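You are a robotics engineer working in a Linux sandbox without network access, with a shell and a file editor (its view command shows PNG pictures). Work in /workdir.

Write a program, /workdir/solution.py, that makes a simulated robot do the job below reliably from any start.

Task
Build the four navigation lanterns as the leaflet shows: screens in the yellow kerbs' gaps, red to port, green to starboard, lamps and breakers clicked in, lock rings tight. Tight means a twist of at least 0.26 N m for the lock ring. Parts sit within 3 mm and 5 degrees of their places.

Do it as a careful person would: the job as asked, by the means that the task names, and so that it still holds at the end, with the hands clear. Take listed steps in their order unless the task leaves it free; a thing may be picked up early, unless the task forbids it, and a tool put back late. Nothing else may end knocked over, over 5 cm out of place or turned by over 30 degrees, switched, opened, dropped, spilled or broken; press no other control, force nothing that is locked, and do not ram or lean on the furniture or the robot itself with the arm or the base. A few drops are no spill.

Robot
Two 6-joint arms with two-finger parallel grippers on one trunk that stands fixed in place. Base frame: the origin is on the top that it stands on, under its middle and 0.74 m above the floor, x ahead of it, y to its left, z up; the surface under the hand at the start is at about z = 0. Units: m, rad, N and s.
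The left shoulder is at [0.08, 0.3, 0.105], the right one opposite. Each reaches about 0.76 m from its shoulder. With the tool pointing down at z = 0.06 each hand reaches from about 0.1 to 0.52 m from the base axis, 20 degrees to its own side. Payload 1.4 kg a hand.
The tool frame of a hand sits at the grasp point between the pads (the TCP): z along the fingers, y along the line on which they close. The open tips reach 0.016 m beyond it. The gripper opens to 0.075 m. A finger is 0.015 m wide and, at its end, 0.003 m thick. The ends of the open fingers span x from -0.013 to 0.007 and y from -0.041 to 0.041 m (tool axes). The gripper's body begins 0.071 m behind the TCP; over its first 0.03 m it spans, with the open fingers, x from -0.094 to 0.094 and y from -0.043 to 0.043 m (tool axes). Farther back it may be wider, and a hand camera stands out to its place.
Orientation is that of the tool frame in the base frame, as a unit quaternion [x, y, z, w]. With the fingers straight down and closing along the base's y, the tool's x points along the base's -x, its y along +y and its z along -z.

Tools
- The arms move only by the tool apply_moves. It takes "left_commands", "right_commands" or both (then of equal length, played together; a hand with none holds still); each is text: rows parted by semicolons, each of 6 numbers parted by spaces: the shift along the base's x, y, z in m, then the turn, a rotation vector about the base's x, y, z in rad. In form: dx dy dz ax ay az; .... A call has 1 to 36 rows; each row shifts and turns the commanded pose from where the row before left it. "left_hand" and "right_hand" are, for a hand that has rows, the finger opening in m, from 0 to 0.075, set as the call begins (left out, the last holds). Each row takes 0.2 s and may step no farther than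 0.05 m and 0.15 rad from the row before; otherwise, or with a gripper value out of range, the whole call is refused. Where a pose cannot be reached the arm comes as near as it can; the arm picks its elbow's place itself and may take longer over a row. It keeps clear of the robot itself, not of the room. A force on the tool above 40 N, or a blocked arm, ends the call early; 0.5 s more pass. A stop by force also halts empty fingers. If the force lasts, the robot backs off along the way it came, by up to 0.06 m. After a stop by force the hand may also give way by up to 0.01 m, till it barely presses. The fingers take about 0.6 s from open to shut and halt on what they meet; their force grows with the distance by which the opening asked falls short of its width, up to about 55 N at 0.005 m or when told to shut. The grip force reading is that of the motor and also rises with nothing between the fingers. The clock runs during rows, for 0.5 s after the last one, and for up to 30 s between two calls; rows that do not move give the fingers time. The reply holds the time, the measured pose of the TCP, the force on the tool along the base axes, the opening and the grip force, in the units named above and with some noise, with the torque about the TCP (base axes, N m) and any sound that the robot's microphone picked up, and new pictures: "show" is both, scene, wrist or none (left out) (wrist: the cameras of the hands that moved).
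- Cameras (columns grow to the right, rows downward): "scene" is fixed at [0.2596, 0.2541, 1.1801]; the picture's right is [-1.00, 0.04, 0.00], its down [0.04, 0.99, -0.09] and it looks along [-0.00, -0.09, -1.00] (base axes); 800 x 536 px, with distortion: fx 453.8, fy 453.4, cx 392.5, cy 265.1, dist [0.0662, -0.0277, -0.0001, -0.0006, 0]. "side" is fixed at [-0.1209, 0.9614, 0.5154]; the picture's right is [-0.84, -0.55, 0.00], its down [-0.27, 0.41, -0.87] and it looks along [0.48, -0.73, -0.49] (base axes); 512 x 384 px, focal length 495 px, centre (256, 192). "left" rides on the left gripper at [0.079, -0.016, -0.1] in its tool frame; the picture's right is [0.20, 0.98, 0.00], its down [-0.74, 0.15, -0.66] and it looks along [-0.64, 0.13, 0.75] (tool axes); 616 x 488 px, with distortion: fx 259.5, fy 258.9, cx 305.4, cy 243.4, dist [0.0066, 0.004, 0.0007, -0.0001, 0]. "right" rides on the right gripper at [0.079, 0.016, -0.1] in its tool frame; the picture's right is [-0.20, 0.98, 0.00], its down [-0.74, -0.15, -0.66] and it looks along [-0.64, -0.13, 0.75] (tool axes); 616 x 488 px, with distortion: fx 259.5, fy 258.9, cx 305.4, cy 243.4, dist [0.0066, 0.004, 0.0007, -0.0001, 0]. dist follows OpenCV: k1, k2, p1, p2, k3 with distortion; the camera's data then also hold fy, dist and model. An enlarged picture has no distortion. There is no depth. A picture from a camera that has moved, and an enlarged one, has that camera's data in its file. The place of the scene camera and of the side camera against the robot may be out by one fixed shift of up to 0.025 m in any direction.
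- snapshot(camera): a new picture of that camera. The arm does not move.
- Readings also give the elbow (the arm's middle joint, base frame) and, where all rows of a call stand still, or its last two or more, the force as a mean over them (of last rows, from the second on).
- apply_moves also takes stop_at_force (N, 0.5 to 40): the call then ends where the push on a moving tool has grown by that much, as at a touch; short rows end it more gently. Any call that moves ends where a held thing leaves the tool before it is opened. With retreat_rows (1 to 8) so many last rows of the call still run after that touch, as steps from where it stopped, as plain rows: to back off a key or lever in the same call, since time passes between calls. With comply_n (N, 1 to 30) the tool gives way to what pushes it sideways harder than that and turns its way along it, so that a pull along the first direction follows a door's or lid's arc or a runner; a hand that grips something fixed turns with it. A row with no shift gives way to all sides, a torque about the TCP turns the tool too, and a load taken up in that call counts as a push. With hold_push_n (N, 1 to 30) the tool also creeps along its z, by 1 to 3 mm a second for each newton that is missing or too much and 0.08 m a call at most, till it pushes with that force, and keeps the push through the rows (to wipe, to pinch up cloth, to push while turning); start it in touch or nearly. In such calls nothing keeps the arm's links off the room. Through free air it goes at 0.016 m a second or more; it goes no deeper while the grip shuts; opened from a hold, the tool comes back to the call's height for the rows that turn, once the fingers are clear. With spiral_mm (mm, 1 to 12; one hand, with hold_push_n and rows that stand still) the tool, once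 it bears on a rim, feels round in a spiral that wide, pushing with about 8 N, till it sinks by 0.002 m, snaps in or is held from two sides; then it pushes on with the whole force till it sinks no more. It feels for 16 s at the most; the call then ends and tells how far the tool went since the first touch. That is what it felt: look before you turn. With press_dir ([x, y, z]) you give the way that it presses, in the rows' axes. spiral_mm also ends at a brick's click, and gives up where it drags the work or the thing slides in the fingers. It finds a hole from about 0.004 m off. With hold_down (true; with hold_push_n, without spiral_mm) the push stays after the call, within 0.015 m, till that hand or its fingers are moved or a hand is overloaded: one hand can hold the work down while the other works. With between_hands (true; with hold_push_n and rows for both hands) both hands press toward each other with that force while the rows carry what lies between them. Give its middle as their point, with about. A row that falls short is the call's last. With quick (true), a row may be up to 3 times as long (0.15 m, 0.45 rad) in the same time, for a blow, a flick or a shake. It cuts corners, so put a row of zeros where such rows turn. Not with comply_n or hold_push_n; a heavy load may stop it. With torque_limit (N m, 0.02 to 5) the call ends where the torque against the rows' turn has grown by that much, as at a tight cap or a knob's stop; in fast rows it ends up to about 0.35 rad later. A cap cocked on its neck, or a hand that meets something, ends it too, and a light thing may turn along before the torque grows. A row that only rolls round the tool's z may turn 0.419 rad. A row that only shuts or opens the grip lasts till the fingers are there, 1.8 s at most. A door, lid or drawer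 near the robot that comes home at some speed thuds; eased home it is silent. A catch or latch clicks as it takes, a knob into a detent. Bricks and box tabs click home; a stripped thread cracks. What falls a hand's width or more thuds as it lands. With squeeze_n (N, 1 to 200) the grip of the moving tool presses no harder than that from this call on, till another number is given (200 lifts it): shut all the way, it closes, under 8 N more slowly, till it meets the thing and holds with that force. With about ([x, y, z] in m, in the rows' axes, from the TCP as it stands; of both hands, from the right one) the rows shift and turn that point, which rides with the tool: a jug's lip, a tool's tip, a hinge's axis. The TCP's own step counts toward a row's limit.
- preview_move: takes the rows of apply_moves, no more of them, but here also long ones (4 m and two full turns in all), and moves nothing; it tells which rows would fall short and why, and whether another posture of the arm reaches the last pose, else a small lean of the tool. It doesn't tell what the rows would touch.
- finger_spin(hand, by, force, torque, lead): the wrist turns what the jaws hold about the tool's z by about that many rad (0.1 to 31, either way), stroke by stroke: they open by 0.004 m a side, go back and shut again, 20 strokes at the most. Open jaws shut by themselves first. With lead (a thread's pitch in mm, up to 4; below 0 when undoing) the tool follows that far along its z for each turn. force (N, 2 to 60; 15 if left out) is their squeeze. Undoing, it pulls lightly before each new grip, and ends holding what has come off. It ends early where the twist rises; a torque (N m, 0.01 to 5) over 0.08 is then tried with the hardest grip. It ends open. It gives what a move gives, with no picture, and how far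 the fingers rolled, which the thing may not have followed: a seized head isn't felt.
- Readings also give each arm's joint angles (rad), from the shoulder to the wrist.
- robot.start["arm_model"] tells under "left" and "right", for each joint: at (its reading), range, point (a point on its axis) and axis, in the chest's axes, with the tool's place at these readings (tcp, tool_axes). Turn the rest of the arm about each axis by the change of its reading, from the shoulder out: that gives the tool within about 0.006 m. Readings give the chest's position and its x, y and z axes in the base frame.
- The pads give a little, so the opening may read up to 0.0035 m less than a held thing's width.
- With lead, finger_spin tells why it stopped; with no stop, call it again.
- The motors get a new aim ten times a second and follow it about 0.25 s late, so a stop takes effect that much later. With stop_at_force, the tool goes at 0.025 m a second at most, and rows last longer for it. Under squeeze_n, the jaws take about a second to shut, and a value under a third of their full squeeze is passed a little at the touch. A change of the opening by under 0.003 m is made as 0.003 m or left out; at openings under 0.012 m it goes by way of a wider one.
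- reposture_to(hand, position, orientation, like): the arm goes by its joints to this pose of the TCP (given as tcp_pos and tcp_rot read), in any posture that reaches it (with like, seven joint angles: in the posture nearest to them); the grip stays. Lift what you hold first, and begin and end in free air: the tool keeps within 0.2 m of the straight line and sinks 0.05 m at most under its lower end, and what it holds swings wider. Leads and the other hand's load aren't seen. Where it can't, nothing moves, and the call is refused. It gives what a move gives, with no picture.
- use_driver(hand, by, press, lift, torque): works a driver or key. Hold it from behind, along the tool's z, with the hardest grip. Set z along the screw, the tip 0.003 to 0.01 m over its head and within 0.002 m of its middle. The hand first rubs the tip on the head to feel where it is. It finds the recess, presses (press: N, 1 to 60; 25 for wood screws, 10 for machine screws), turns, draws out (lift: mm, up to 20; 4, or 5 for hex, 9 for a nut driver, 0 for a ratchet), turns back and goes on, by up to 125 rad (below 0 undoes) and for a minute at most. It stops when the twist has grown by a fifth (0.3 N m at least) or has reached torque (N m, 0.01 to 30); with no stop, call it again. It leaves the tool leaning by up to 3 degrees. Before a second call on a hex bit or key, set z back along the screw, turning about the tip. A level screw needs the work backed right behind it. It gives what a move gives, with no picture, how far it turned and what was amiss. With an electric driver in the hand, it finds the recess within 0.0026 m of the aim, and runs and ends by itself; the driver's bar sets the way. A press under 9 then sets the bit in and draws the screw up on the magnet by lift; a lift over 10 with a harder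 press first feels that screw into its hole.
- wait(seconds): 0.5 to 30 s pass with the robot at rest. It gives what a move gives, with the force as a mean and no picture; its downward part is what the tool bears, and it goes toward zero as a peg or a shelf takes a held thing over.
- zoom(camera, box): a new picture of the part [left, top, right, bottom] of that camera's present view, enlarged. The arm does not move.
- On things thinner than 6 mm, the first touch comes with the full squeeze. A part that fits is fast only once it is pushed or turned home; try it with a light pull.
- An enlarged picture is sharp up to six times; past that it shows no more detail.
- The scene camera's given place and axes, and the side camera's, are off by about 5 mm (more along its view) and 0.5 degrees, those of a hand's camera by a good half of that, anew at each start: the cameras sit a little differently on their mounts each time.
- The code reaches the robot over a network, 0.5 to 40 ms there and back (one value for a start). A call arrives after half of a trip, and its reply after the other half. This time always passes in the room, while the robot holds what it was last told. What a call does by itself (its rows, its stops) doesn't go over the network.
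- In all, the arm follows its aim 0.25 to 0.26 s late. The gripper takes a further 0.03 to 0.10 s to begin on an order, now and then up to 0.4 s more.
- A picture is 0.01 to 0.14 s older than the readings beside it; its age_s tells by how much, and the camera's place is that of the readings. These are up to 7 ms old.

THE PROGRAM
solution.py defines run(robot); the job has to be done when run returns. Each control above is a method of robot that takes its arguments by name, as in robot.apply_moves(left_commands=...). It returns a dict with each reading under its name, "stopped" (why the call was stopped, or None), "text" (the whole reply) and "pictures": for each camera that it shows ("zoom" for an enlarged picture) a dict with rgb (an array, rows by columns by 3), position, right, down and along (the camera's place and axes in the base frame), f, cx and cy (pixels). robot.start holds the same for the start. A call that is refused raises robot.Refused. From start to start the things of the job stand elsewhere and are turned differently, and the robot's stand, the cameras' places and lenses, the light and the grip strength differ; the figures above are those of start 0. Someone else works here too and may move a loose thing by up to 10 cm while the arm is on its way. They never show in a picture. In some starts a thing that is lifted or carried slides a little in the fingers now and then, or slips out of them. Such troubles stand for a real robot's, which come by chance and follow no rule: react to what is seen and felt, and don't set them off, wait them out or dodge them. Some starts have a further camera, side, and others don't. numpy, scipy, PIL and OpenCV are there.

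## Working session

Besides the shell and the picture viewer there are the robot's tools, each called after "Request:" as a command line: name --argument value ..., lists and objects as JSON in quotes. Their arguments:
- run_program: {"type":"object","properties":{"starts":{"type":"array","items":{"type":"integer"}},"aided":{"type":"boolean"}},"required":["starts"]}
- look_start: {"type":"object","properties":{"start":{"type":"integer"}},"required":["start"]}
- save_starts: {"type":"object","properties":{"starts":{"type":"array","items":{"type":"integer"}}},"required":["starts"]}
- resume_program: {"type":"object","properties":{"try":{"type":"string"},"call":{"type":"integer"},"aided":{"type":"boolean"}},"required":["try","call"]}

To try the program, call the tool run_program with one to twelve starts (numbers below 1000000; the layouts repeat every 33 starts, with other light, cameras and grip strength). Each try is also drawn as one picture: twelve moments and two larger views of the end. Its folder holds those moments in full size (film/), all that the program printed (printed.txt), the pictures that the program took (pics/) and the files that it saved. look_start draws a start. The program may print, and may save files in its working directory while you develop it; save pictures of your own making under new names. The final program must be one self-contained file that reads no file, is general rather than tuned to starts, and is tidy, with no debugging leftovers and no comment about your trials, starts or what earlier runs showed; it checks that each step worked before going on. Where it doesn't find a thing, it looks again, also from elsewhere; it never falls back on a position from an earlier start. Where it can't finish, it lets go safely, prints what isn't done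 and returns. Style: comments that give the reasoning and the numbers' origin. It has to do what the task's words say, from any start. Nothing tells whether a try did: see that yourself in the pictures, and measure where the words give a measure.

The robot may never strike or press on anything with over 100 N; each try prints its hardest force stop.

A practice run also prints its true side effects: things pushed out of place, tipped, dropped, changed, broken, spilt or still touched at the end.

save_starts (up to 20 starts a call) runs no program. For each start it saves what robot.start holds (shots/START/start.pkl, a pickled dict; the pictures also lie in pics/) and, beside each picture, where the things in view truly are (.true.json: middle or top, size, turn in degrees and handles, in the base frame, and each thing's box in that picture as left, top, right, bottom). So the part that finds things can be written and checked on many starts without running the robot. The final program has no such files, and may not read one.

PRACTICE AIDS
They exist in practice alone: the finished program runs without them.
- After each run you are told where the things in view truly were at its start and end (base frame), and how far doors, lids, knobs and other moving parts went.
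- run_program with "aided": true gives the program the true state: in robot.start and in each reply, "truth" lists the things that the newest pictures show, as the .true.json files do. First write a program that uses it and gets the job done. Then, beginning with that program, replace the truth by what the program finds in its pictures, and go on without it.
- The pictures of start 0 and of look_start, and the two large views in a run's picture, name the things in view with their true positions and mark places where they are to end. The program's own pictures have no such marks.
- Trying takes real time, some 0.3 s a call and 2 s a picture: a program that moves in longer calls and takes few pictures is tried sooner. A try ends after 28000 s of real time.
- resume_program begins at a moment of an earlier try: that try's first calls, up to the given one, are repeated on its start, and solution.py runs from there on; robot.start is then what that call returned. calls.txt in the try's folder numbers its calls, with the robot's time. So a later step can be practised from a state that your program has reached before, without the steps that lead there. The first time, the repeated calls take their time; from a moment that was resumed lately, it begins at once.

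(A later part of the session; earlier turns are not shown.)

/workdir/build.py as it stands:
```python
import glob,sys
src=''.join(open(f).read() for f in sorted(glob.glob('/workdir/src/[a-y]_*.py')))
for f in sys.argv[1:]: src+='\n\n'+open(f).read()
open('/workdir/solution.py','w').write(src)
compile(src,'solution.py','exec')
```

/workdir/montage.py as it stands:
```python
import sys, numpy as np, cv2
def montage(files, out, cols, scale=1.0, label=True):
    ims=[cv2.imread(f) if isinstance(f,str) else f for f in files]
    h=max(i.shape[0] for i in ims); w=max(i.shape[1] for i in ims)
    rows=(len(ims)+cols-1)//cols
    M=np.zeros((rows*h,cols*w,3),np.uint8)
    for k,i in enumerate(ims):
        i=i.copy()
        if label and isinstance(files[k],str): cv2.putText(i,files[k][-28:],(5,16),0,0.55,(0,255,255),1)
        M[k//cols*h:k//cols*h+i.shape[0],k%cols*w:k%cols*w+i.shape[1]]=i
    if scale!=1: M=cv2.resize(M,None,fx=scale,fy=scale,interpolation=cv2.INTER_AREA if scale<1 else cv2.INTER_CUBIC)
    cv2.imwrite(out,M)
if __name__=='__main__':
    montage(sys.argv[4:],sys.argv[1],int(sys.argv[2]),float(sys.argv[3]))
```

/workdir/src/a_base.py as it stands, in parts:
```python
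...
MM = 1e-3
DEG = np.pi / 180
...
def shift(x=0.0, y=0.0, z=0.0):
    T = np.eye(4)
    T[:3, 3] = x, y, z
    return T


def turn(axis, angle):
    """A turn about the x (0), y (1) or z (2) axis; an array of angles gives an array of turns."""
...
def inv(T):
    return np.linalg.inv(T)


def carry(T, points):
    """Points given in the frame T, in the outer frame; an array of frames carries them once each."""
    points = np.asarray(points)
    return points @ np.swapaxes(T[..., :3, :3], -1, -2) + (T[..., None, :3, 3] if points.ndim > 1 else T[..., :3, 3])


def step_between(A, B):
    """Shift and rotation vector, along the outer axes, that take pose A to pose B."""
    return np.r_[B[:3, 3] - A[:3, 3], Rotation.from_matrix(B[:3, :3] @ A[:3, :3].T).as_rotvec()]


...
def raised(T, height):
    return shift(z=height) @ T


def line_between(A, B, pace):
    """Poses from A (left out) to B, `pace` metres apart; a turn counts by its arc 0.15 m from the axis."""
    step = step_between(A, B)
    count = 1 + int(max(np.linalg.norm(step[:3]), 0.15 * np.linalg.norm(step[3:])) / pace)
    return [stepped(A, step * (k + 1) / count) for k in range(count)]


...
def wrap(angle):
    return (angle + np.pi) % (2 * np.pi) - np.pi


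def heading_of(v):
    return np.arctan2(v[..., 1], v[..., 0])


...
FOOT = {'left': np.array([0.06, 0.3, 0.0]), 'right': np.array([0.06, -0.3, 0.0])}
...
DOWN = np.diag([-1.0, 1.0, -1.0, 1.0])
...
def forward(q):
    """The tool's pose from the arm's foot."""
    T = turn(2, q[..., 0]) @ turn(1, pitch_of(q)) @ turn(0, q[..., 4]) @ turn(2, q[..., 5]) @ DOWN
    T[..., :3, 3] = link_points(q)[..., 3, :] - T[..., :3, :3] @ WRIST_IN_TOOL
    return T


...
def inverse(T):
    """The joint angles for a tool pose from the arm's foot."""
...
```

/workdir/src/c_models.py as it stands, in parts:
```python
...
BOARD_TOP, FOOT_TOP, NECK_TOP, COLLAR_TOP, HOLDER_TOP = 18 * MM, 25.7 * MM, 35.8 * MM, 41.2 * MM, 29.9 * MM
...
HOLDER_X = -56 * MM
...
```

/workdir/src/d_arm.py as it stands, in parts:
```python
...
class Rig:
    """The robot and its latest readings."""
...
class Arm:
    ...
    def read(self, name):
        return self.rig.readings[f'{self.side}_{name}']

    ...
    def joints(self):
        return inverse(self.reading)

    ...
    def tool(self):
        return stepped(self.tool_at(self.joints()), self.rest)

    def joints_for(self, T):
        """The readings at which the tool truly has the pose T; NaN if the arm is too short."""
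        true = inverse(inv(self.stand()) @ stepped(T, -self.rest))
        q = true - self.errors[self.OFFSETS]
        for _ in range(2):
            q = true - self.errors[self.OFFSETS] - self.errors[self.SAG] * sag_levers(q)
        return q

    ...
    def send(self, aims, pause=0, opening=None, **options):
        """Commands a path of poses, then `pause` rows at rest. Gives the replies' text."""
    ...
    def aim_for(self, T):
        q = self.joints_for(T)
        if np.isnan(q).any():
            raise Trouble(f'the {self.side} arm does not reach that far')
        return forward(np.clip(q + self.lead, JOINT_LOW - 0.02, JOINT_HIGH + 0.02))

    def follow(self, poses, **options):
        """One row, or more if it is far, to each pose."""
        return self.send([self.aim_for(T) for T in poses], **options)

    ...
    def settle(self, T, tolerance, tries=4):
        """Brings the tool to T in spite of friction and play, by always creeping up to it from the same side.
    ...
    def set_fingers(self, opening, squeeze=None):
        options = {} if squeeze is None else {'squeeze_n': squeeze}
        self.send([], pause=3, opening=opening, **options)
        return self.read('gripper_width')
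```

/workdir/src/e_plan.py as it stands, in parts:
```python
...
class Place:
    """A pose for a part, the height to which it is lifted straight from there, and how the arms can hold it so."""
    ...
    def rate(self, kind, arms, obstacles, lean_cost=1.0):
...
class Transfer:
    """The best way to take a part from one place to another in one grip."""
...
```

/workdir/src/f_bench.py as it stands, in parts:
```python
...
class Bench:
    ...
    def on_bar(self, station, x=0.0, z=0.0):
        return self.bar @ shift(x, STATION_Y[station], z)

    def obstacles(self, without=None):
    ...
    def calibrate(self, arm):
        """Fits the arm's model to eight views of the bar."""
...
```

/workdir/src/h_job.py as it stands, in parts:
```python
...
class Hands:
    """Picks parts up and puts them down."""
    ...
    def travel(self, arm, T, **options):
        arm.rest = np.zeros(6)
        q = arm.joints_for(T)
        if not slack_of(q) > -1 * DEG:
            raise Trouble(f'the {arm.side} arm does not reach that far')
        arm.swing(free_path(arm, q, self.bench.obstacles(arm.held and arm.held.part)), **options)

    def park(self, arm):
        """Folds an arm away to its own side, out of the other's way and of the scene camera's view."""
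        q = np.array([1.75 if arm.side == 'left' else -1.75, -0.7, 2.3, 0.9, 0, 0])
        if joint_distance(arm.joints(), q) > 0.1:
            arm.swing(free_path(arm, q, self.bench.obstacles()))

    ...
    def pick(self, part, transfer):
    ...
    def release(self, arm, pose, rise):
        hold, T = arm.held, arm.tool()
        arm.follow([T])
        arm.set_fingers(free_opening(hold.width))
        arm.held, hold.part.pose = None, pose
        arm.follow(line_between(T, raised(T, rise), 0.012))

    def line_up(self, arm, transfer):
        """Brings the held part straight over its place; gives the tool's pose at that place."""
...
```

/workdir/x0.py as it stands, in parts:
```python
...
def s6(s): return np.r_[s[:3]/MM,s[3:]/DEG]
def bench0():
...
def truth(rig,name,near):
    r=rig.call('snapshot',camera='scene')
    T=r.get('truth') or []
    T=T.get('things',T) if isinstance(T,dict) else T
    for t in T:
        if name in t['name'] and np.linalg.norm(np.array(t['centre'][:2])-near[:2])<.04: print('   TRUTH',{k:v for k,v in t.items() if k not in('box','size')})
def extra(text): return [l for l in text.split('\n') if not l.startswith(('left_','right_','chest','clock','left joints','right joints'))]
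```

```bash
cd /workdir && head -c 7000 runs/008_start0/printed.txt; cd runs/008_start0; python3 ../../montage.py ../../tmp/a.png 5 0.55 fit*.jpg
```

```text
0.522935152053833 151.5317487397054
lamp 0 -50.0 10.02421140809343
   1 locate 0.56 138 [-2.66  0.81  2.19  0.22  0.39 -0.22]
   at grip [ 0.01 -0.88 -1.46 -0.24  0.27  0.04]
   gripped 0.0166 0.018000000000000002 27.6 [ 0.9  -0.68 -0.16 -0.27 -0.09  0.19]
   2 hold 0.5 101 [-0.06  0.19  1.28  0.56  2.48  1.79]
      settle [ 0.79 -0.51  1.84 -0.27 -0.1   0.23] [-0.2  0.2  0.2 -0.2 -0.2 -0.2]
   sight [-0.43  0.83  0.39 -0.05  0.17  0.29] 0.92 510
      settle [ 0.69 -0.29  0.75 -0.   -0.16  0.24] [-0.2  0.2  0.2 -0.2 -0.2 -0.2]
      settle [ 0.25 -0.38  0.92 -0.09 -0.04 -0.09] [-0.22  0.02  0.24 -0.37 -0.31  0.05]
      settle [-0.21 -0.2   0.14  0.12 -0.07  0.28] [-0.27  0.02  0.09 -0.2  -0.37 -0.01]
   final [ 0.48 -0.22  0.46  0.17 -0.06  0.22]
   dz 0.02 [ -1.05  -0.22 -21.66   0.12   0.15   0.19] [0.5, 0.5, 1.0] []
   dz 0.016 [ -0.51  -0.14 -16.47   0.18   0.07   0.22] [-0.7, 1.1, 0.4] []
   dz 0.012 [ -1.08  -0.35 -15.11   0.19  -0.11   0.23] [0.7, 0.6, 2.6] []
   dz 0.008 [ -0.69  -0.35 -14.59   0.24  -0.08   0.11] [-0.3, 2.4, 4.7] []
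   dz 0.004 [ -0.5   -0.65 -14.13   0.97  -0.14  -0.26] [-0.5, 2.8, 5.2] []
   dz 0 [ -0.56  -0.96 -13.66   1.46  -0.4   -0.7 ] [-0.1, 3.6, 5.9] []
   dz -0.004 [ -1.06  -0.58 -12.81   1.8   -0.66  -1.34] [3.5, 8.7, 7.7] []
   dz -0.008 [ -1.05  -0.9  -12.36   2.42  -0.75  -1.6 ] [-1.8, 4.0, 8.9] []
   dz -0.012 [ -0.46   0.45 -11.94   3.08  -1.26  -2.11] [-0.8, 5.5, 8.7] []
   dz -0.016 [ -0.42   1.58 -10.96   3.87  -1.68  -2.42] [-1.6, 5.9, 11.0] []
   dz -0.02 [-0.37  1.47 -3.55  3.38 -1.4  -1.98] [-0.9, 4.7, 8.6] []
   dz -0.024 [-0.59  1.55 -3.06  3.73 -1.58 -2.27] [-1.5, 4.9, 10.8] []
   dz -0.028 [-0.62  1.72 -2.29  4.37 -2.04 -2.72] [-1.3, 6.3, 11.1] []
   dz -0.032 [-0.39  2.09 -1.82  4.84 -2.38 -2.95] [-2.3, 5.9, 12.2] []
   dz -0.036000000000000004 [-0.52  2.05 -1.24  5.54 -2.67 -3.39] [-2.3, 7.6, 13.8] []
   3 seat 0.49 126 [ 0.83  0.37  2.63 -0.34  0.04 -0.31]
   TRUTH {'name': 'lantern lamp', 'centre': [0.334, 0.185, 0.049], 'yaw': 85.0, 'tilt': 0, 'foot_top_z': [0.028, 0.07]}
wide screen 0 6.0 6.4756780052074845
   4 locate 0.93 229 [ 2.88 -2.94 -0.82  0.03 -0.09 -0.25]
   at grip [-0.76 -0.19 -3.21  0.24  0.54 -0.03]
   gripped 0.0326 0.034 13.7 [-0.02 -1.07 -0.83  0.03  0.2  -0.16]
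   5 hold 0.81 189 [ 0.01 -0.46  0.52  0.17 -0.05 -0.13]
      settle [ 0.61 -0.79  1.19  0.   -0.22  0.15] [-0.2   0.02  0.2  -0.2  -0.2  -0.2 ]
   sight [ 0.23  1.22 -0.44  0.12 -0.02  0.25] 0.87 390
      settle [ 0.77 -0.21  1.13  0.12  0.03  0.21] [-0.2   0.02  0.2  -0.2  -0.2  -0.2 ]
      settle [ 0.49  0.27 -0.37  0.12  0.03  0.14] [-0.21  0.22 -0.21  0.06 -0.12 -0.03]
      settle [-0.14 -0.13 -0.34 -0.3  -0.03 -0.1 ] [-0.17  0.34 -0.27  0.06 -0.04  0.04]
   final [-0.16  0.16 -0.88 -0.27 -0.23  0.05]
   dz 0.02 [ -0.7   -0.27 -20.66  -0.41  -0.13   0.08] [1.0, 0.3, 0.6] []
   dz 0.016 [ -0.58   0.28 -17.22  -0.32  -0.05   0.16] [3.4, 0.2, 1.1] []
   dz 0.012 [ -0.87   0.46 -12.83  -0.32  -0.05   0.16] [1.2, -0.2, 1.4] []
   dz 0.008 [-0.72 -0.28 -8.19  0.09 -0.01 -0.1 ] [4.7, -2.7, 1.2] []
   dz 0.004 [-0.44  0.35 -4.29 -0.07  0.02  0.15] [0.6, 1.3, 0.6] []
   dz 0 [-0.8  -0.14 -0.76 -0.05  0.18  0.15] [3.6, -1.5, 1.7] []
   dz -0.002 [-0.63  0.13  0.55 -0.06  0.18  0.15] [0.4, 0.8, 0.2] []
   dz -0.004 [-0.53  0.43  0.86  0.1   0.17  0.14] [0.9, -0.8, 3.1] []
   6 seat 0.66 229 [-1.16 -0.04 -0.19  0.09 -0.3  -5.37]
   TRUTH {'name': 'wide light screen', 'centre': [0.332, 0.182, 0.054], 'yaw': -124.0, 'tilt': 0, 'foot_top_z': [0.036, 0.072]}
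clear lens 1 14.0 6.371588209339093
   7 locate 0.91 320 [ 1.4  -0.32  0.59  0.06 -0.66  0.01]
   at grip [ 0.55 -0.4  -5.2  -0.35  0.04  0.01]
   gripped 0.0413 0.042 16.7 [ 1.34  0.11 -2.69 -0.21  0.06 -0.2 ]
   8 hold 0.93 278 [-1.17 -1.73 -0.26 -0.26  0.38 -0.32]
      settle [ 0.6   0.62  0.68  0.42 -0.33 -0.06] [-0.2  -0.07  0.2  -0.2  -0.2  -0.2 ]
   sight [-0.2   0.54  0.39 -0.02 -0.1   0.02] 0.91 569
      settle [ 0.51  0.29 -1.25  0.19 -0.21 -0.14] [-0.2  -0.07  0.2  -0.2  -0.2  -0.2 ]
      settle [ 0.6  -0.38  0.95  0.16 -0.1  -0.24] [-0.21 -0.24  0.7  -0.76 -0.24 -0.3 ]
      settle [-0.19  0.83 -0.41 -0.08  0.03  0.22] [-0.3  -0.35  0.71 -0.8  -0.24 -0.41]
      settle [-0.27  0.12 -1.   -0.06  0.06 -0.04] [-0.21 -0.19  0.53 -0.71 -0.24 -0.32]
   final [ 0.62  0.26 -0.79 -0.15  0.1  -0.04]
   dz 0.02 [  0.56   0.14 -18.63   0.01  -0.17   0.2 ] [0.3, 0.8, -0.8] []
   dz 0.016 [  0.44   0.38 -15.34   0.06  -0.01   0.18] [0.5, 1.6, 1.4] []
   dz 0.012 [  0.48   0.44 -11.25  -0.04  -0.06   0.16] [0.5, 2.0, 1.4] []
   dz 0.008 [ 1.23  1.28 -6.94  0.01 -0.17  0.2 ] [1.0, 1.8, -0.4] []
   dz 0.004 [ 0.8   0.54 -3.36 -0.08  0.05  0.17] [1.6, 2.8, 0.7] []
   dz 0 [ 0.57  0.18 -0.37 -0.24  0.09  0.31] [1.4, 2.2, 2.1] []
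   dz -0.002 [ 0.47  0.28 -0.37 -0.24  0.09  0.31] [2.5, 2.8, 2.5] []
   dz -0.004 [ 0.46  0.29 -0.27 -0.24  0.09  0.31] [2.7, 3.7, 5.0] []
   9 seat 0.89 320 [-1.28 -0.77  0.43  0.11 -0.41 -0.04]
   TRUTH {'name': 'clear lantern lens', 'centre': [0.333, 0.004, 0.061], 'yaw': -152.0, 'tilt': 0, 'foot_top_z': [0.036, 0.086]}
red breaker 1 14.0 6.995951858017187
   10 locate 0.76 93 [ 0.69 -2.46 -0.85  0.02  0.28 -2.28]
   at grip [ 1.16 -0.15 -3.5  -0.15  0.24 -0.22]
   gripped 0.0189 0.02 32.9 [ 0.66  0.57 -3.13 -0.24  0.37 -0.24]
   11 hold 0.98 56 [ 0.24 -0.27 -0.48  0.12  4.1   1.53]
      settle [ 1.28  0.49 -2.91  0.1  -0.   -0.41] [-0.2  -0.03  0.2  -0.2  -0.2  -0.2 ]
   sight [-0.75  0.64  0.37  0.01  0.01  0.05] 0.92 574
      settle [-0.04  0.12 -0.33 -0.14  0.1   0.2 ] [-0.29  0.12  0.48 -0.64 -0.2  -0.44]
   final [ 0.49 -0.13 -0.57 -0.1   0.22  0.15]
   dz 0.02 [  0.17   0.04 -20.38  -0.09   0.16   0.16] [-0.3, 0.1, 0.5] []
   dz 0.016 [ -0.49   0.6  -16.8   -0.11   0.16   0.27] [-0.2, -0.2, 0.3] []
   dz 0.012 [ -0.85   0.67 -12.4   -0.11   0.16   0.27] [-1.5, -0.8, 0.0] []
   dz 0.008 [-0.5   0.52 -8.78  0.02  0.16  0.18] [0.4, 1.3, 0.6] []
   dz 0.004 [ 0.27  0.66 -6.68 -0.09  0.04  0.16] [1.8, 2.2, 2.3] []
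   dz 0 [ 0.3   0.04 -2.29 -0.31 -0.08  0.12] [0.2, 1.6, 2.1] []
   dz -0.004 [ 0.4   0.05 -1.91 -0.42 -0.08  0.1 ] [1.1, 3.5, 3.9] []
   dz -0.008 [ 1.43 -0.11 -1.65 -0.76  0.16  0.04] [3.0, 4.4, 5.7] []
   dz -0.012 [ 0.91  0.1  -1.16 -0.76  0.16  0.04] [1.0, 3.4, 6.8] []
   dz -0.016 [ 1.04  0.35 -1.16 -1.34  0.39  0.05] [0.0, 2.2, 7.5] []
   dz -0.02 [ 0.93  0.35 -0.76 -1.32  0.39 -0.06] [0.6, 3.4, 9.3] []
   dz -0.024 [ 0.84  0.27 -0.57 -1.43  0.5  -0.08] [0.6, 2.0, 11.3] []
   dz -0.028 [ 1.05  0.5  -0.43 -1.76  0.62 -0.14] [0.7, 2.6, 11.8] []
   dz -0.032 [ 1.05  0.51 -0.25 -1.88  0.62 -0.16] [0.4, 2.0, 12.6] []
   dz -0.036000000000000004 [ 1.25  0.63  0.33 -1.99  0.75 -0.18] [0.2, 0.5, 15.3] []
   12 seat 0.83 93 [-0.92  0.02  3.52  0.05  0.32 -0.63]
   TRUTH {'name': 'ten amp blade breaker', 'centre': [0.278, 0.095, 0.04], 'yaw': -90.0, 'tilt': 0, 'foot_top_z': [0.023, 0.057]}
lock ring 0 0.0 6.985190922353994
   13 locate 0.66 294 [ 0.25
```

View /workdir/tmp/a.png

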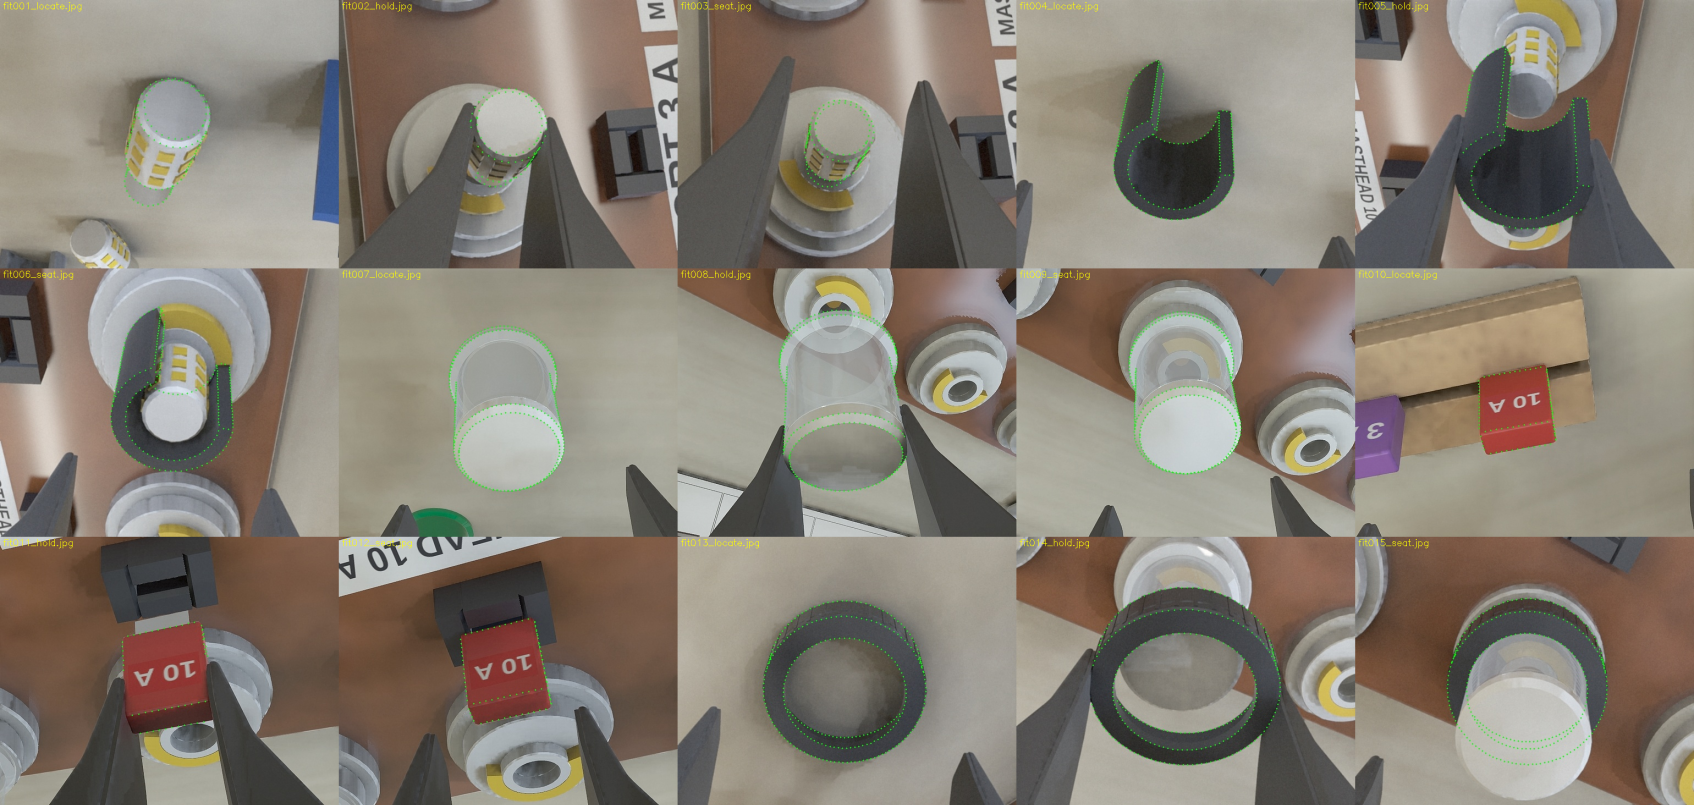

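```bash
cd /workdir && cat > x1.py <<'E'
def run(robot):
    rig=Rig(robot);b=bench0();H=Hands(rig,b);a,r=H.arms
    H.park(r);b.calibrate(a);LOG=[]
    def st(arm,T,tag,t=''):
        print('  ',tag,s6(step_between(arm.tool(),T)),arm.read('ft_force'),arm.read('moment'),arm.read('gripper_width'),extra(t))
        LOG.append((arm.side,inverse(arm.aim),arm.joints(),arm.read('ft_force'),arm.read('moment')))
    def safe(arm,*a,**k):
        try: return arm.send(*a,**k)
        except Stopped as s: return rig.readings['text']
    def bring(part,seat,rise,stn,to=.02):
        ob=b.obstacles(part)
        tr=Transfer(Place(part.pose,.04).rate(part.kind,H.arms,ob),Place(seat,rise,station=stn).rate(part.kind,H.arms,ob))
        print(part,tr.arm,part.kind.leans[tr.grip]/DEG,tr.cost)
        arm=H.arms[tr.arm];H.pick(part,tr);T=H.line_up(arm,tr)
        arm.follow(line_between(raised(T,rise),raised(T,to),.008));return arm,T
    lamp=b.parts[0];seat=b.on_bar(0,z=.0252)
    arm,T=bring(lamp,seat,.024,0,.017)
    t=safe(arm,[],pause=3,hold_push_n=10,spiral_mm=4,press_dir=[0,0,-1]);st(arm,T,'spiral',t)
    H.release(arm,seat,.03);lamp.built=True;truth(rig,'lamp',seat[:3,3])
    P=raised(seat,.042)@turn(2,-.4)@DOWN@shift(-.002,0,-.016)
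    H.travel(a,raised(P,.012),opening=.004);a.settle(raised(P,.012),.001)
    for dz in [.006,.003,0]+list(-np.arange(.004,.05,.004)):
        t=safe(a,[a.aim_for(raised(P,dz))]);st(a,P,round(dz/MM),t)
        if a.read('ft_force')[2]>33 or extra(t):break
    a.follow([raised(P,.03)]);truth(rig,'lamp',seat[:3,3])
    H.park(a);b.calibrate(r)
    p=b.parts[16];seat=b.on_bar(1,HOLDER_X,z=.020);arm,T=bring(p,seat,.02,1,.002)
    for f in (10,14,18,22,26,30):
        t=safe(arm,[],pause=8,hold_push_n=f,press_dir=[0,0,-1]);st(arm,T,f'push {f}',t)
        if 'click' in t:break
    arm.aim=arm.reading;safe(arm,[],pause=2);st(arm,T,'after')
    H.release(arm,seat,.03);p.built=True;truth(rig,'breaker',seat[:3,3])
    p=b.parts[10];seat=b.on_bar(2,z=NECK_TOP);arm,T=bring(p,seat,.042,2,-.002);st(arm,T,'lens');H.release(arm,seat,.045);p.built=True
    p=b.parts[12];seat=b.on_bar(2,z=.033);arm,T=bring(p,seat,.06,2,-.003);st(arm,T,'ring')
    yaw0=heading_of(seat[:3,3]-FOOT[arm.side]);G=inv(arm.held.pose);G=p.kind.grips[0]
    at=lambda ang,dz=0:raised(seat,dz)@turn(2,yaw0+ang*DEG)@G
    arm.set_fingers(.07);arm.held=None
    now=wrap(heading_of(-T[:3,0])-yaw0)/DEG;z=0
    for stroke in range(9):
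        arm.follow([at(x,z+.001) for x in np.linspace(now,60,18)],pause=1);arm.follow([at(60,z)]);arm.set_fingers(0,30)
        for x in range(60,-60,-15):
            t=safe(arm,[arm.aim_for(at(y,z-.003)) for y in (x-7.5,x-15)]);now=x-15;st(arm,at(now,0),f's{stroke} {now}',t)
            if abs(arm.read('moment')[2])>.25:break
        if abs(arm.read('moment')[2])>.25:
            for k in range(25):
                now-=3;t=safe(arm,[arm.aim_for(at(now,z-.001))]);st(arm,at(now,0),f'tight {now}',t)
                if extra(t) or abs(arm.read('moment')[2])>2.5:break
            break
        z=-step_between(arm.tool(),at(now,0))[2]
        arm.follow([at(now,z)]);arm.set_fingers(.07);truth(rig,'ring',seat[:3,3])
    arm.follow([arm.tool()]);arm.set_fingers(.07);truth(rig,'ring',seat[:3,3])
    arm.follow(line_between(arm.tool(),raised(arm.tool(),.06),.01))
    pickle.dump(LOG,open('log.pkl','wb'))
E
python3 build.py x0.py x1.py
```

```text
(no output)
```

Request:
run_program --starts '[0]' --aided true

```text
start 0: the program crashed; ended at 230 s after 113 calls; force stops 1, the hardest at 40 N; side effects: none; picture: runs/009_start0/film.png
truly, at the start (base frame, m): wide light screen middle [0.436, 0.162, 0.018], turned -22.0 degrees; red lantern lens middle [0.078, -0.13, 0.025], turned -29.0 degrees; narrow light screen middle [0.336, 0.421, 0.018], turned 101.0 degrees; clear lantern lens middle [0.168, -0.327, 0.025], turned -142.0 degrees; medium light screen middle [0.452, 0.262, 0.018], turned -5.0 degrees; clear lantern lens middle [0.426, -0.107, 0.025], turned 179.0 degrees; wide light screen middle [0.536, 0.557, 0.018], turned -36.0 degrees; green lantern lens middle [0.535, -0.146, 0.025], turned -108.0 degrees; lantern lamp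 middle [0.424, 0.316, 0.009], turned -1.0 degrees; lock ring middle [0.148, 0.157, 0.007], turned -25.0 degrees; three amp blade breaker middle [0.291, -0.354, 0.022], turned -107.0 degrees; lantern lamp middle [0.517, 0.427, 0.009], turned -28.0 degrees; lock ring middle [0.224, 0.564, 0.007], turned 78.0 degrees; ten amp blade breaker middle [0.317, -0.268, 0.022], turned -107.0 degrees; lantern lamp middle [0.34, 0.369, 0.009], turned -29.0 degrees; lock ring middle [0.395, 0.541, 0.007], turned 125.0 degrees
truly, at the end (base frame, m): wide light screen middle [0.436, 0.162, 0.018], turned -22.0 degrees; red lantern lens middle [0.078, -0.13, 0.025], turned -29.0 degrees; narrow light screen middle [0.336, 0.421, 0.018], turned 101.0 degrees; clear lantern lens middle [0.168, -0.327, 0.025], turned -142.0 degrees; medium light screen middle [0.452, 0.262, 0.018], turned -5.0 degrees; clear lantern lens middle [0.426, -0.107, 0.025], turned 179.0 degrees; wide light screen middle [0.536, 0.557, 0.018], turned -36.0 degrees; green lantern lens middle [0.535, -0.146, 0.025], turned -108.0 degrees; lantern lamp middle [0.424, 0.316, 0.009], turned -1.0 degrees; lock ring middle [0.148, 0.157, 0.007], turned -25.0 degrees; three amp blade breaker middle [0.291, -0.354, 0.022], turned -106.0 degrees; lantern lamp middle [0.517, 0.427, 0.009], turned -28.0 degrees; lock ring middle [0.224, 0.564, 0.007], turned 78.0 degrees; ten amp blade breaker middle [0.278, 0.095, 0.039], turned -90.0 degrees; lantern lamp middle [0.334, 0.18, 0.054], turned 126.0 degrees; lock ring middle [0.395, 0.541, 0.007], turned 125.0 degrees
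0.03, 0.078]}
red breaker 1 14.0 7.0012081157684944
   3 locate 0.68 93 [ 0.79 -3.21 -0.97 -0.04  0.29 -2.15]
   at grip [ 0.77 -0.36 -4.15 -0.18  0.69 -0.17]
   gripped 0.0189 0.02 37.2 [ 1.45 -0.17 -2.81  0.02  0.54 -0.14]
   4 hold 0.98 52 [ 0.4  -0.16 -0.5  -0.38  4.09  0.4 ]
      settle [ 1.    0.39  0.32  0.13  0.19 -0.29] [-0.2  -0.03  0.2  -0.2  -0.2  -0.2 ]
   sight [-0.71  0.69  0.51 -0.03 -0.06  0.11] 0.91 647
      settle [ 0.29  0.41 -0.43  0.08  0.25  0.05] [-0.34  0.16 -0.17 -0.   -0.03 -0.32]
      settle [ 0.02 -0.69 -2.77 -0.38  0.03  0.08] [-0.43  0.3  -0.33  0.02  0.2  -0.23]
      settle [-0.62 -0.08 -0.86 -0.14  0.03  0.01] [-0.41  0.46 -0.1  -0.1   0.08 -0.16]
      settle [ 0.03  0.63  1.89  0.18 -0.09  0.18] [-0.34  0.5  -0.02 -0.1   0.04 -0.21]
   push 10 [ 0.27 -0.21 -0.87 -0.94  0.36 -0.02] [-0.4, 2.6, 8.1] [-0.15, 0.11, -0.03] 0.0189 []
   push 14 [ 0.59  0.46 -0.02 -1.88  0.83  0.04] [-1.2, 0.6, 12.6] [-0.1, 0.12, -0.05] 0.0189 []
   push 18 [ 0.9   0.6   0.41 -2.32  1.05 -0.04] [-1.1, 0.2, 17.7] [-0.24, 0.21, -0.08] 0.0189 []
   push 22 [ 1.01  0.53  0.96 -2.64  1.29 -0.22] [-2.5, -2.1, 20.8] [-0.27, 0.2, -0.08] 0.0192 []
   push 26 [ 0.74  0.78  1.75 -3.16  1.87 -0.54] [-3.1, -4.7, 25.0] [-0.31, 0.24, -0.07] 0.0192 []
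   push 30 [ 0.28  0.96  6.4  -3.35  2.32 -0.81] [-4.8, -5.2, 26.4] [-0.34, 0.18, -0.18] 0.0192 ['heard: snap']
   after [ 0.39  0.95  6.41 -3.35  2.32 -0.81] [-4.0, -5.9, 26.7] [-0.32, 0.15, -0.14] 0.0192 ['']
Traceback (most recent call last):
  File "solution.py", line 1304, in run
    H.release(arm,seat,.03);p.built=True;truth(rig,'breaker',seat[:3,3])
    ~~~~~~~~~^^^^^^^^^^^^^^
  File "solution.py", line 1225, in release
    arm.set_fingers(free_opening(hold.width))
    ~~~~~~~~~~~~~~~^^^^^^^^^^^^^^^^^^^^^^^^^^
  File "solution.py", line 791, in set_fingers
    self.send([], pause=3, opening=opening, **options)
    ~~~~~~~~~^^^^^^^^^^^^^^^^^^^^^^^^^^^^^^^^^^^^^^^^^
  File "solution.py", line 748, in send
    raise Stopped(f'the {self.side} arm stopped: {reply["stopped"] or "out of reach"}')
<run_path>.Stopped: the right arm stopped: stopped in row 1 (right hand): the force on the tool passed its limit at 40 N (the readings are from after the stop); the commanded pose is now the measured one
```

```bash
cd /workdir; grep -v -E "settle|locate|at grip|gripped|sight" runs/009_start0/printed.txt | cut -c1-330 | head -48
```

```text
lamp 0 -50.0 10.506258048787263
   2 hold 0.55 100 [ 1.53  0.26  1.97  1.62 -2.43 -1.3 ]
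   spiral [ -1.2   -1.37 -14.98   7.5   -4.42  -2.68] [-2.3, -2.4, 9.5] [-0.14, 0.11, 0.0] 0.0166 ['the left tool went since the first touch: [0.0001, -0.0001, -0.0026]']
   TRUTH {'name': 'lantern lamp', 'centre': [0.336, 0.18, 0.054], 'yaw': 119.0, 'tilt': 19, 'foot_top_z': [0.031, 0.077]}
   6 [ -0.17 -11.81  22.52  -0.4    0.33   0.  ] [-3.6, 3.1, 1.6] [0.06, 0.01, 0.06] 0.0054 []
   3 [ -0.56 -12.01  23.05  -0.37   0.43   0.12] [0.8, 1.4, 4.9] [-0.02, 0.03, 0.02] 0.0054 []
   0 [ -0.69 -12.13  24.78  -0.46   0.57   0.12] [1.1, 1.9, 4.4] [-0.04, 0.1, 0.06] 0.0054 []
   -4 [ -0.81 -12.41  26.08  -0.46   0.57   0.12] [1.1, 1.9, 8.4] [-0.04, -0.02, 0.01] 0.0054 []
   -8 [ -0.91 -12.51  26.28  -0.46   0.57   0.12] [1.9, 0.3, 11.0] [0.0, 0.03, 0.01] 0.0054 []
   -12 [ -0.92 -12.51  26.48  -0.46   0.57   0.12] [3.7, -0.3, 13.1] [0.02, 0.06, -0.02] 0.0054 []
   -16 [ -0.91 -12.31  26.51  -0.32   0.66   0.12] [2.7, -1.3, 15.9] [0.03, 0.14, -0.02] 0.0054 []
   -20 [ -0.88 -12.24  26.8   -0.26   0.99   0.13] [3.1, 0.2, 18.4] [0.09, 0.25, 0.04] 0.0054 []
   -24 [ -0.86 -12.26  27.16  -0.22   1.22   0.02] [1.9, -0.1, 21.6] [0.13, 0.31, 0.02] 0.0054 []
   -28 [ -0.66 -12.16  27.8   -0.09   1.3    0.13] [1.7, 0.3, 21.1] [0.06, 0.36, 0.05] 0.0054 []
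   -32 [ -0.56 -12.17  28.23  -0.07   1.42   0.14] [1.6, 0.2, 25.2] [0.07, 0.36, 0.02] 0.0054 []
   -36 [  0.41 -12.56  29.01  -0.09   1.31   0.13] [1.6, 1.6, 25.1] [0.07, 0.39, 0.05] 0.0054 []
   -40 [  0.83 -12.76  29.57  -0.05   1.53   0.03] [1.1, 0.9, 28.0] [0.07, 0.46, 0.03] 0.0054 []
   -44 [  1.21 -12.78  30.7   -0.02   1.64   0.14] [1.0, 1.4, 29.9] [0.09, 0.4, 0.03] 0.0054 []
   -48 [  1.54 -13.15  32.94  -0.06   1.42   0.14] [0.7, 0.9, 31.5] [0.11, 0.43, 0.04] 0.0054 []
   TRUTH {'name': 'lantern lamp', 'centre': [0.334, 0.18, 0.054], 'yaw': 126.0, 'tilt': 21, 'foot_top_z': [0.03, 0.078]}
red breaker 1 14.0 7.0012081157684944
   4 hold 0.98 52 [ 0.4  -0.16 -0.5  -0.38  4.09  0.4 ]
   push 10 [ 0.27 -0.21 -0.87 -0.94  0.36 -0.02] [-0.4, 2.6, 8.1] [-0.15, 0.11, -0.03] 0.0189 []
   push 14 [ 0.59  0.46 -0.02 -1.88  0.83  0.04] [-1.2, 0.6, 12.6] [-0.1, 0.12, -0.05] 0.0189 []
   push 18 [ 0.9   0.6   0.41 -2.32  1.05 -0.04] [-1.1, 0.2, 17.7] [-0.24, 0.21, -0.08] 0.0189 []
   push 22 [ 1.01  0.53  0.96 -2.64  1.29 -0.22] [-2.5, -2.1, 20.8] [-0.27, 0.2, -0.08] 0.0192 []
   push 26 [ 0.74  0.78  1.75 -3.16  1.87 -0.54] [-3.1, -4.7, 25.0] [-0.31, 0.24, -0.07] 0.0192 []
   push 30 [ 0.28  0.96  6.4  -3.35  2.32 -0.81] [-4.8, -5.2, 26.4] [-0.34, 0.18, -0.18] 0.0192 ['heard: snap']
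   after [ 0.39  0.95  6.41 -3.35  2.32 -0.81] [-4.0, -5.9, 26.7] [-0.32, 0.15, -0.14] 0.0192 ['']
Traceback (most recent call last):
  File "solution.py", line 1304, in run
    H.release(arm,seat,.03);p.built=True;truth(rig,'breaker',seat[:3,3])
    ~~~~~~~~~^^^^^^^^^^^^^^
  File "solution.py", line 1225, in release
    arm.set_fingers(free_opening(hold.width))
    ~~~~~~~~~~~~~~~^^^^^^^^^^^^^^^^^^^^^^^^^^
  File "solution.py", line 791, in set_fingers
    self.send([], pause=3, opening=opening, **options)
    ~~~~~~~~~^^^^^^^^^^^^^^^^^^^^^^^^^^^^^^^^^^^^^^^^^
  File "solution.py", line 748, in send
    raise Stopped(f'the {self.side} arm stopped: {reply["stopped"] or "out of reach"}')
<run_path>.Stopped: the right arm stopped: stopped in row 1 (right hand): the force on the tool passed its limit at 40 N (the readings are from after the stop); the commanded pose is now the measured one
```

```bash
cd /workdir && cat > x1.py <<'E'
def jac(q):
    return np.array([step_between(forward(q),forward(q+1e-5*e))/1e-5 for e in np.eye(6)]).T
def run(robot):
    rig=Rig(robot);b=bench0();H=Hands(rig,b);a,r=H.arms
    H.park(r);b.calibrate(a);LOG=[]
    def st(arm,T,tag,t='',q=False):
        if not q: print('  ',tag,s6(step_between(arm.tool(),T)),arm.read('ft_force'),arm.read('moment'),arm.read('gripper_width'),extra(t))
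        LOG.append((inverse(arm.aim)-arm.joints(),-jac(arm.joints()).T@np.r_[arm.read('ft_force'),arm.read('moment')]))
    def safe(arm,*a,**k):
        try: return arm.send(*a,**k)
        except Stopped as s: return rig.readings['text']
    for yaw,tilt in((-.5,.5),(-1.9,.4),(-1.9,-.3)):
        P=b.on_bar(0,-.078,.018)@shift(y=-.02)@turn(2,yaw)@turn(1,-tilt)@DOWN@shift(-.002,0,-.016)
        H.travel(a,raised(P,.02),opening=.004)
        for dz in(.005,-.004,-.008,-.012,-.016,-.02): t=safe(a,[a.aim_for(raised(P,dz))],pause=2);st(a,P,'k',t,True)
        a.follow([raised(P,.02)])
    A=np.array(LOG);K=(A[:,1]**2).sum(0)/(A[:,0]*A[:,1]).sum(0);print('K',K,np.abs(A[:,1]).max(0),(A[:,0]-A[:,1]/K).std(0)/DEG)
    K=np.clip(np.nan_to_num(K),8,100);K[0]=K[1];K[5]=K[4]
    def press(arm,T,F,F0=0):
        q=arm.joints_for(T);d=jac(q).T@[0,0,-1,0,0,0]/K
        return safe(arm,[forward(q+arm.lead+d*f) for f in np.linspace(F0,F,4)[1:]])
    def move(part,end):
        ob=b.obstacles(part)
        tr=Transfer(Place(part.pose,.04).rate(part.kind,H.arms,ob),end.rate(part.kind,H.arms,ob,3))
        print(part,tr.arm,part.kind.leans[tr.grip]/DEG,tr.cost)
        arm=H.arms[tr.arm];H.pick(part,tr);return arm,H.line_up(arm,tr)
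    def bring(part,seat,rise,stn,to=.02):
        arm,T=move(part,Place(seat,rise,station=stn))
        arm.follow(line_between(raised(T,rise),raised(T,to),.006));return arm,T
    def click(arm,part,seat,T):
        H.release(arm,seat,.022);truth(rig,part.kind.name,seat[:3,3])
        P=T.copy();P[:3,3]=0;low=carry(P,[[.007,0,.016],[-.003,0,.016]]);tip=low[low[:,2].argmin()] if np.ptp(low[:,2])>.001 else low.mean(0)
        P[:3,3]=carry(seat,[0,0,part.shape.height])-tip
        arm.set_fingers(.004,200);arm.settle(raised(P,.008),.001);arm.follow([raised(P,.005),raised(P,.002),P]);st(arm,P,'touch')
        for F in range(4,38,3):
            t=press(arm,P,F,max(F-3,0));st(arm,P,F,t)
            if extra(t):break
        t=press(arm,P,3,F);st(arm,P,'eased',t);arm.follow([raised(P,.03)]);part.built=True;truth(rig,part.kind.name,seat[:3,3])
    lamp=b.parts[0];spot=shift(.2,.08)
    arm,T=bring(lamp,spot,.03,None,-.001);st(arm,T,'stand');H.release(arm,spot,.035);truth(rig,'lamp',spot[:3,3])
    seat=b.on_bar(0,z=.027);arm,T=bring(lamp,seat,.022,0,-.001);st(arm,T,'lamp in');click(arm,lamp,seat,T)
    H.park(a);b.calibrate(r)
    p=b.parts[16];seat=b.on_bar(1,HOLDER_X,z=.022);arm,T=bring(p,seat,.018,1,-.001);st(arm,T,'br in');click(arm,p,seat,T)
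    p=b.parts[10];seat=b.on_bar(2,z=NECK_TOP);arm,T=bring(p,seat,.042,2,-.002);st(arm,T,'lens');H.release(arm,seat,.045);p.built=True
    p=b.parts[12];seat=b.on_bar(2,z=.033);arm,T=bring(p,seat,.06,2,-.003);st(arm,T,'ring')
    yaw0=heading_of(seat[:3,3]-FOOT[arm.side]);G=p.kind.grips[0]
    at=lambda ang,dz=0:raised(seat,dz)@turn(2,yaw0+ang*DEG)@G
    arm.set_fingers(.07);arm.held=None
    now=wrap(heading_of(-T[:3,0])-yaw0)/DEG;z=0
    for stroke in range(9):
        arm.follow([at(x,z+.001) for x in np.linspace(now,60,18)],pause=1);arm.follow([at(60,z)]);arm.set_fingers(0,30)
        for x in range(60,-60,-30):
            t=safe(arm,[arm.aim_for(at(y,z-.003)) for y in np.linspace(x,x-30,5)[1:]]);now=x-30;st(arm,at(now,0),f's{stroke} {now}',t)
            if abs(arm.read('moment')[2])>.25:break
        if abs(arm.read('moment')[2])>.25:
            for k in range(25):
                now-=3;t=safe(arm,[arm.aim_for(at(now,z-.001))]);st(arm,at(now,0),f'tight {now}',t)
                if extra(t) or abs(arm.read('moment')[2])>2.5:break
            break
        z=-step_between(arm.tool(),at(now,0))[2]
        arm.follow([at(now,z)]);arm.set_fingers(.07);truth(rig,'ring',seat[:3,3])
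    arm.follow([arm.tool()]);arm.set_fingers(.07);truth(rig,'ring',seat[:3,3])
    arm.follow(line_between(arm.tool(),raised(arm.tool(),.06),.01))
E
python3 build.py x0.py x1.py
```

```text
(no output)
```

Request:
run_program --starts '[0]' --aided true

```text
start 0: the program crashed; ended at 79 s after 44 calls; force stops 0; side effects: none; picture: runs/010_start0/film.png
truly, at the start (base frame, m): wide light screen middle [0.436, 0.162, 0.018], turned -22.0 degrees; red lantern lens middle [0.078, -0.13, 0.025], turned -29.0 degrees; narrow light screen middle [0.336, 0.421, 0.018], turned 101.0 degrees; clear lantern lens middle [0.168, -0.327, 0.025], turned -142.0 degrees; medium light screen middle [0.452, 0.262, 0.018], turned -5.0 degrees; clear lantern lens middle [0.426, -0.107, 0.025], turned 179.0 degrees; wide light screen middle [0.536, 0.557, 0.018], turned -36.0 degrees; green lantern lens middle [0.535, -0.146, 0.025], turned -108.0 degrees; lantern lamp middle [0.424, 0.316, 0.009], turned -1.0 degrees; lock ring middle [0.148, 0.157, 0.007], turned -25.0 degrees; three amp blade breaker middle [0.291, -0.354, 0.022], turned -107.0 degrees; lantern lamp middle [0.517, 0.427, 0.009], turned -28.0 degrees; lock ring middle [0.224, 0.564, 0.007], turned 78.0 degrees; ten amp blade breaker middle [0.317, -0.268, 0.022], turned -107.0 degrees; lantern lamp middle [0.34, 0.369, 0.009], turned -29.0 degrees; lock ring middle [0.395, 0.541, 0.007], turned 125.0 degrees
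truly, at the end (base frame, m): wide light screen middle [0.436, 0.162, 0.018], turned -22.0 degrees; red lantern lens middle [0.078, -0.13, 0.025], turned -29.0 degrees; narrow light screen middle [0.336, 0.421, 0.018], turned 101.0 degrees; clear lantern lens middle [0.168, -0.327, 0.025], turned -142.0 degrees; medium light screen middle [0.452, 0.262, 0.018], turned -5.0 degrees; clear lantern lens middle [0.426, -0.107, 0.025], turned 179.0 degrees; wide light screen middle [0.536, 0.557, 0.018], turned -36.0 degrees; green lantern lens middle [0.535, -0.146, 0.025], turned -108.0 degrees; lantern lamp middle [0.424, 0.316, 0.009], turned -1.0 degrees; lock ring middle [0.148, 0.157, 0.007], turned -25.0 degrees; three amp blade breaker middle [0.291, -0.354, 0.022], turned -107.0 degrees; lantern lamp middle [0.517, 0.427, 0.009], turned -28.0 degrees; lock ring middle [0.224, 0.564, 0.007], turned 78.0 degrees; ten amp blade breaker middle [0.317, -0.268, 0.022], turned -107.0 degrees; lantern lamp middle [0.34, 0.369, 0.009], turned -29.0 degrees; lock ring middle [0.395, 0.541, 0.007], turned 125.0 degrees
K [195.93  75.98  94.63   7.89  47.95  19.19] [1.11 4.2  4.65 0.62 0.49 0.13] [0.12 0.24 0.27 1.58 0.23 0.24]
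lamp 0 0.0 inf
Traceback (most recent call last):
  File "solution.py", line 1312, in run
    arm,T=bring(lamp,spot,.03,None,-.001);st(arm,T,'stand');H.release(arm,spot,.035);truth(rig,'lamp',spot[:3,3])
          ~~~~~^^^^^^^^^^^^^^^^^^^^^^^^^^
  File "solution.py", line 1300, in bring
    arm,T=move(part,Place(seat,rise,station=stn))
          ~~~~^^^^^^^^^^^^^^^^^^^^^^^^^^^^^^^^^^^
  File "solution.py", line 1298, in move
    arm=H.arms[tr.arm];H.pick(part,tr);return arm,H.line_up(arm,tr)
                       ~~~~~~^^^^^^^^^
  File "solution.py", line 1187, in pick
    self.travel(arm, raised(planned, transfer.start.rise), opening=FULLY_OPEN, pause=1)
    ~~~~~~~~~~~^^^^^^^^^^^^^^^^^^^^^^^^^^^^^^^^^^^^^^^^^^^^^^^^^^^^^^^^^^^^^^^^^^^^^^^^
  File "solution.py", line 1158, in travel
    raise Trouble(f'the {arm.side} arm does not reach that far')
<run_path>.Trouble: the left arm does not reach that far
```

```bash
cd /workdir; grep -v -E "settle|at grip|gripped|sight" runs/010_start0/printed.txt | cut -c1-230 | head -60
```

```text
K [195.93  75.98  94.63   7.89  47.95  19.19] [1.11 4.2  4.65 0.62 0.49 0.13] [0.12 0.24 0.27 1.58 0.23 0.24]
lamp 0 0.0 inf
Traceback (most recent call last):
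  File "solution.py", line 1312, in run
    arm,T=bring(lamp,spot,.03,None,-.001);st(arm,T,'stand');H.release(arm,spot,.035);truth(rig,'lamp',spot[:3,3])
          ~~~~~^^^^^^^^^^^^^^^^^^^^^^^^^^
  File "solution.py", line 1300, in bring
    arm,T=move(part,Place(seat,rise,station=stn))
          ~~~~^^^^^^^^^^^^^^^^^^^^^^^^^^^^^^^^^^^
  File "solution.py", line 1298, in move
    arm=H.arms[tr.arm];H.pick(part,tr);return arm,H.line_up(arm,tr)
                       ~~~~~~^^^^^^^^^
  File "solution.py", line 1187, in pick
    self.travel(arm, raised(planned, transfer.start.rise), opening=FULLY_OPEN, pause=1)
    ~~~~~~~~~~~^^^^^^^^^^^^^^^^^^^^^^^^^^^^^^^^^^^^^^^^^^^^^^^^^^^^^^^^^^^^^^^^^^^^^^^^
  File "solution.py", line 1158, in travel
    raise Trouble(f'the {arm.side} arm does not reach that far')
<run_path>.Trouble: the left arm does not reach that far
```

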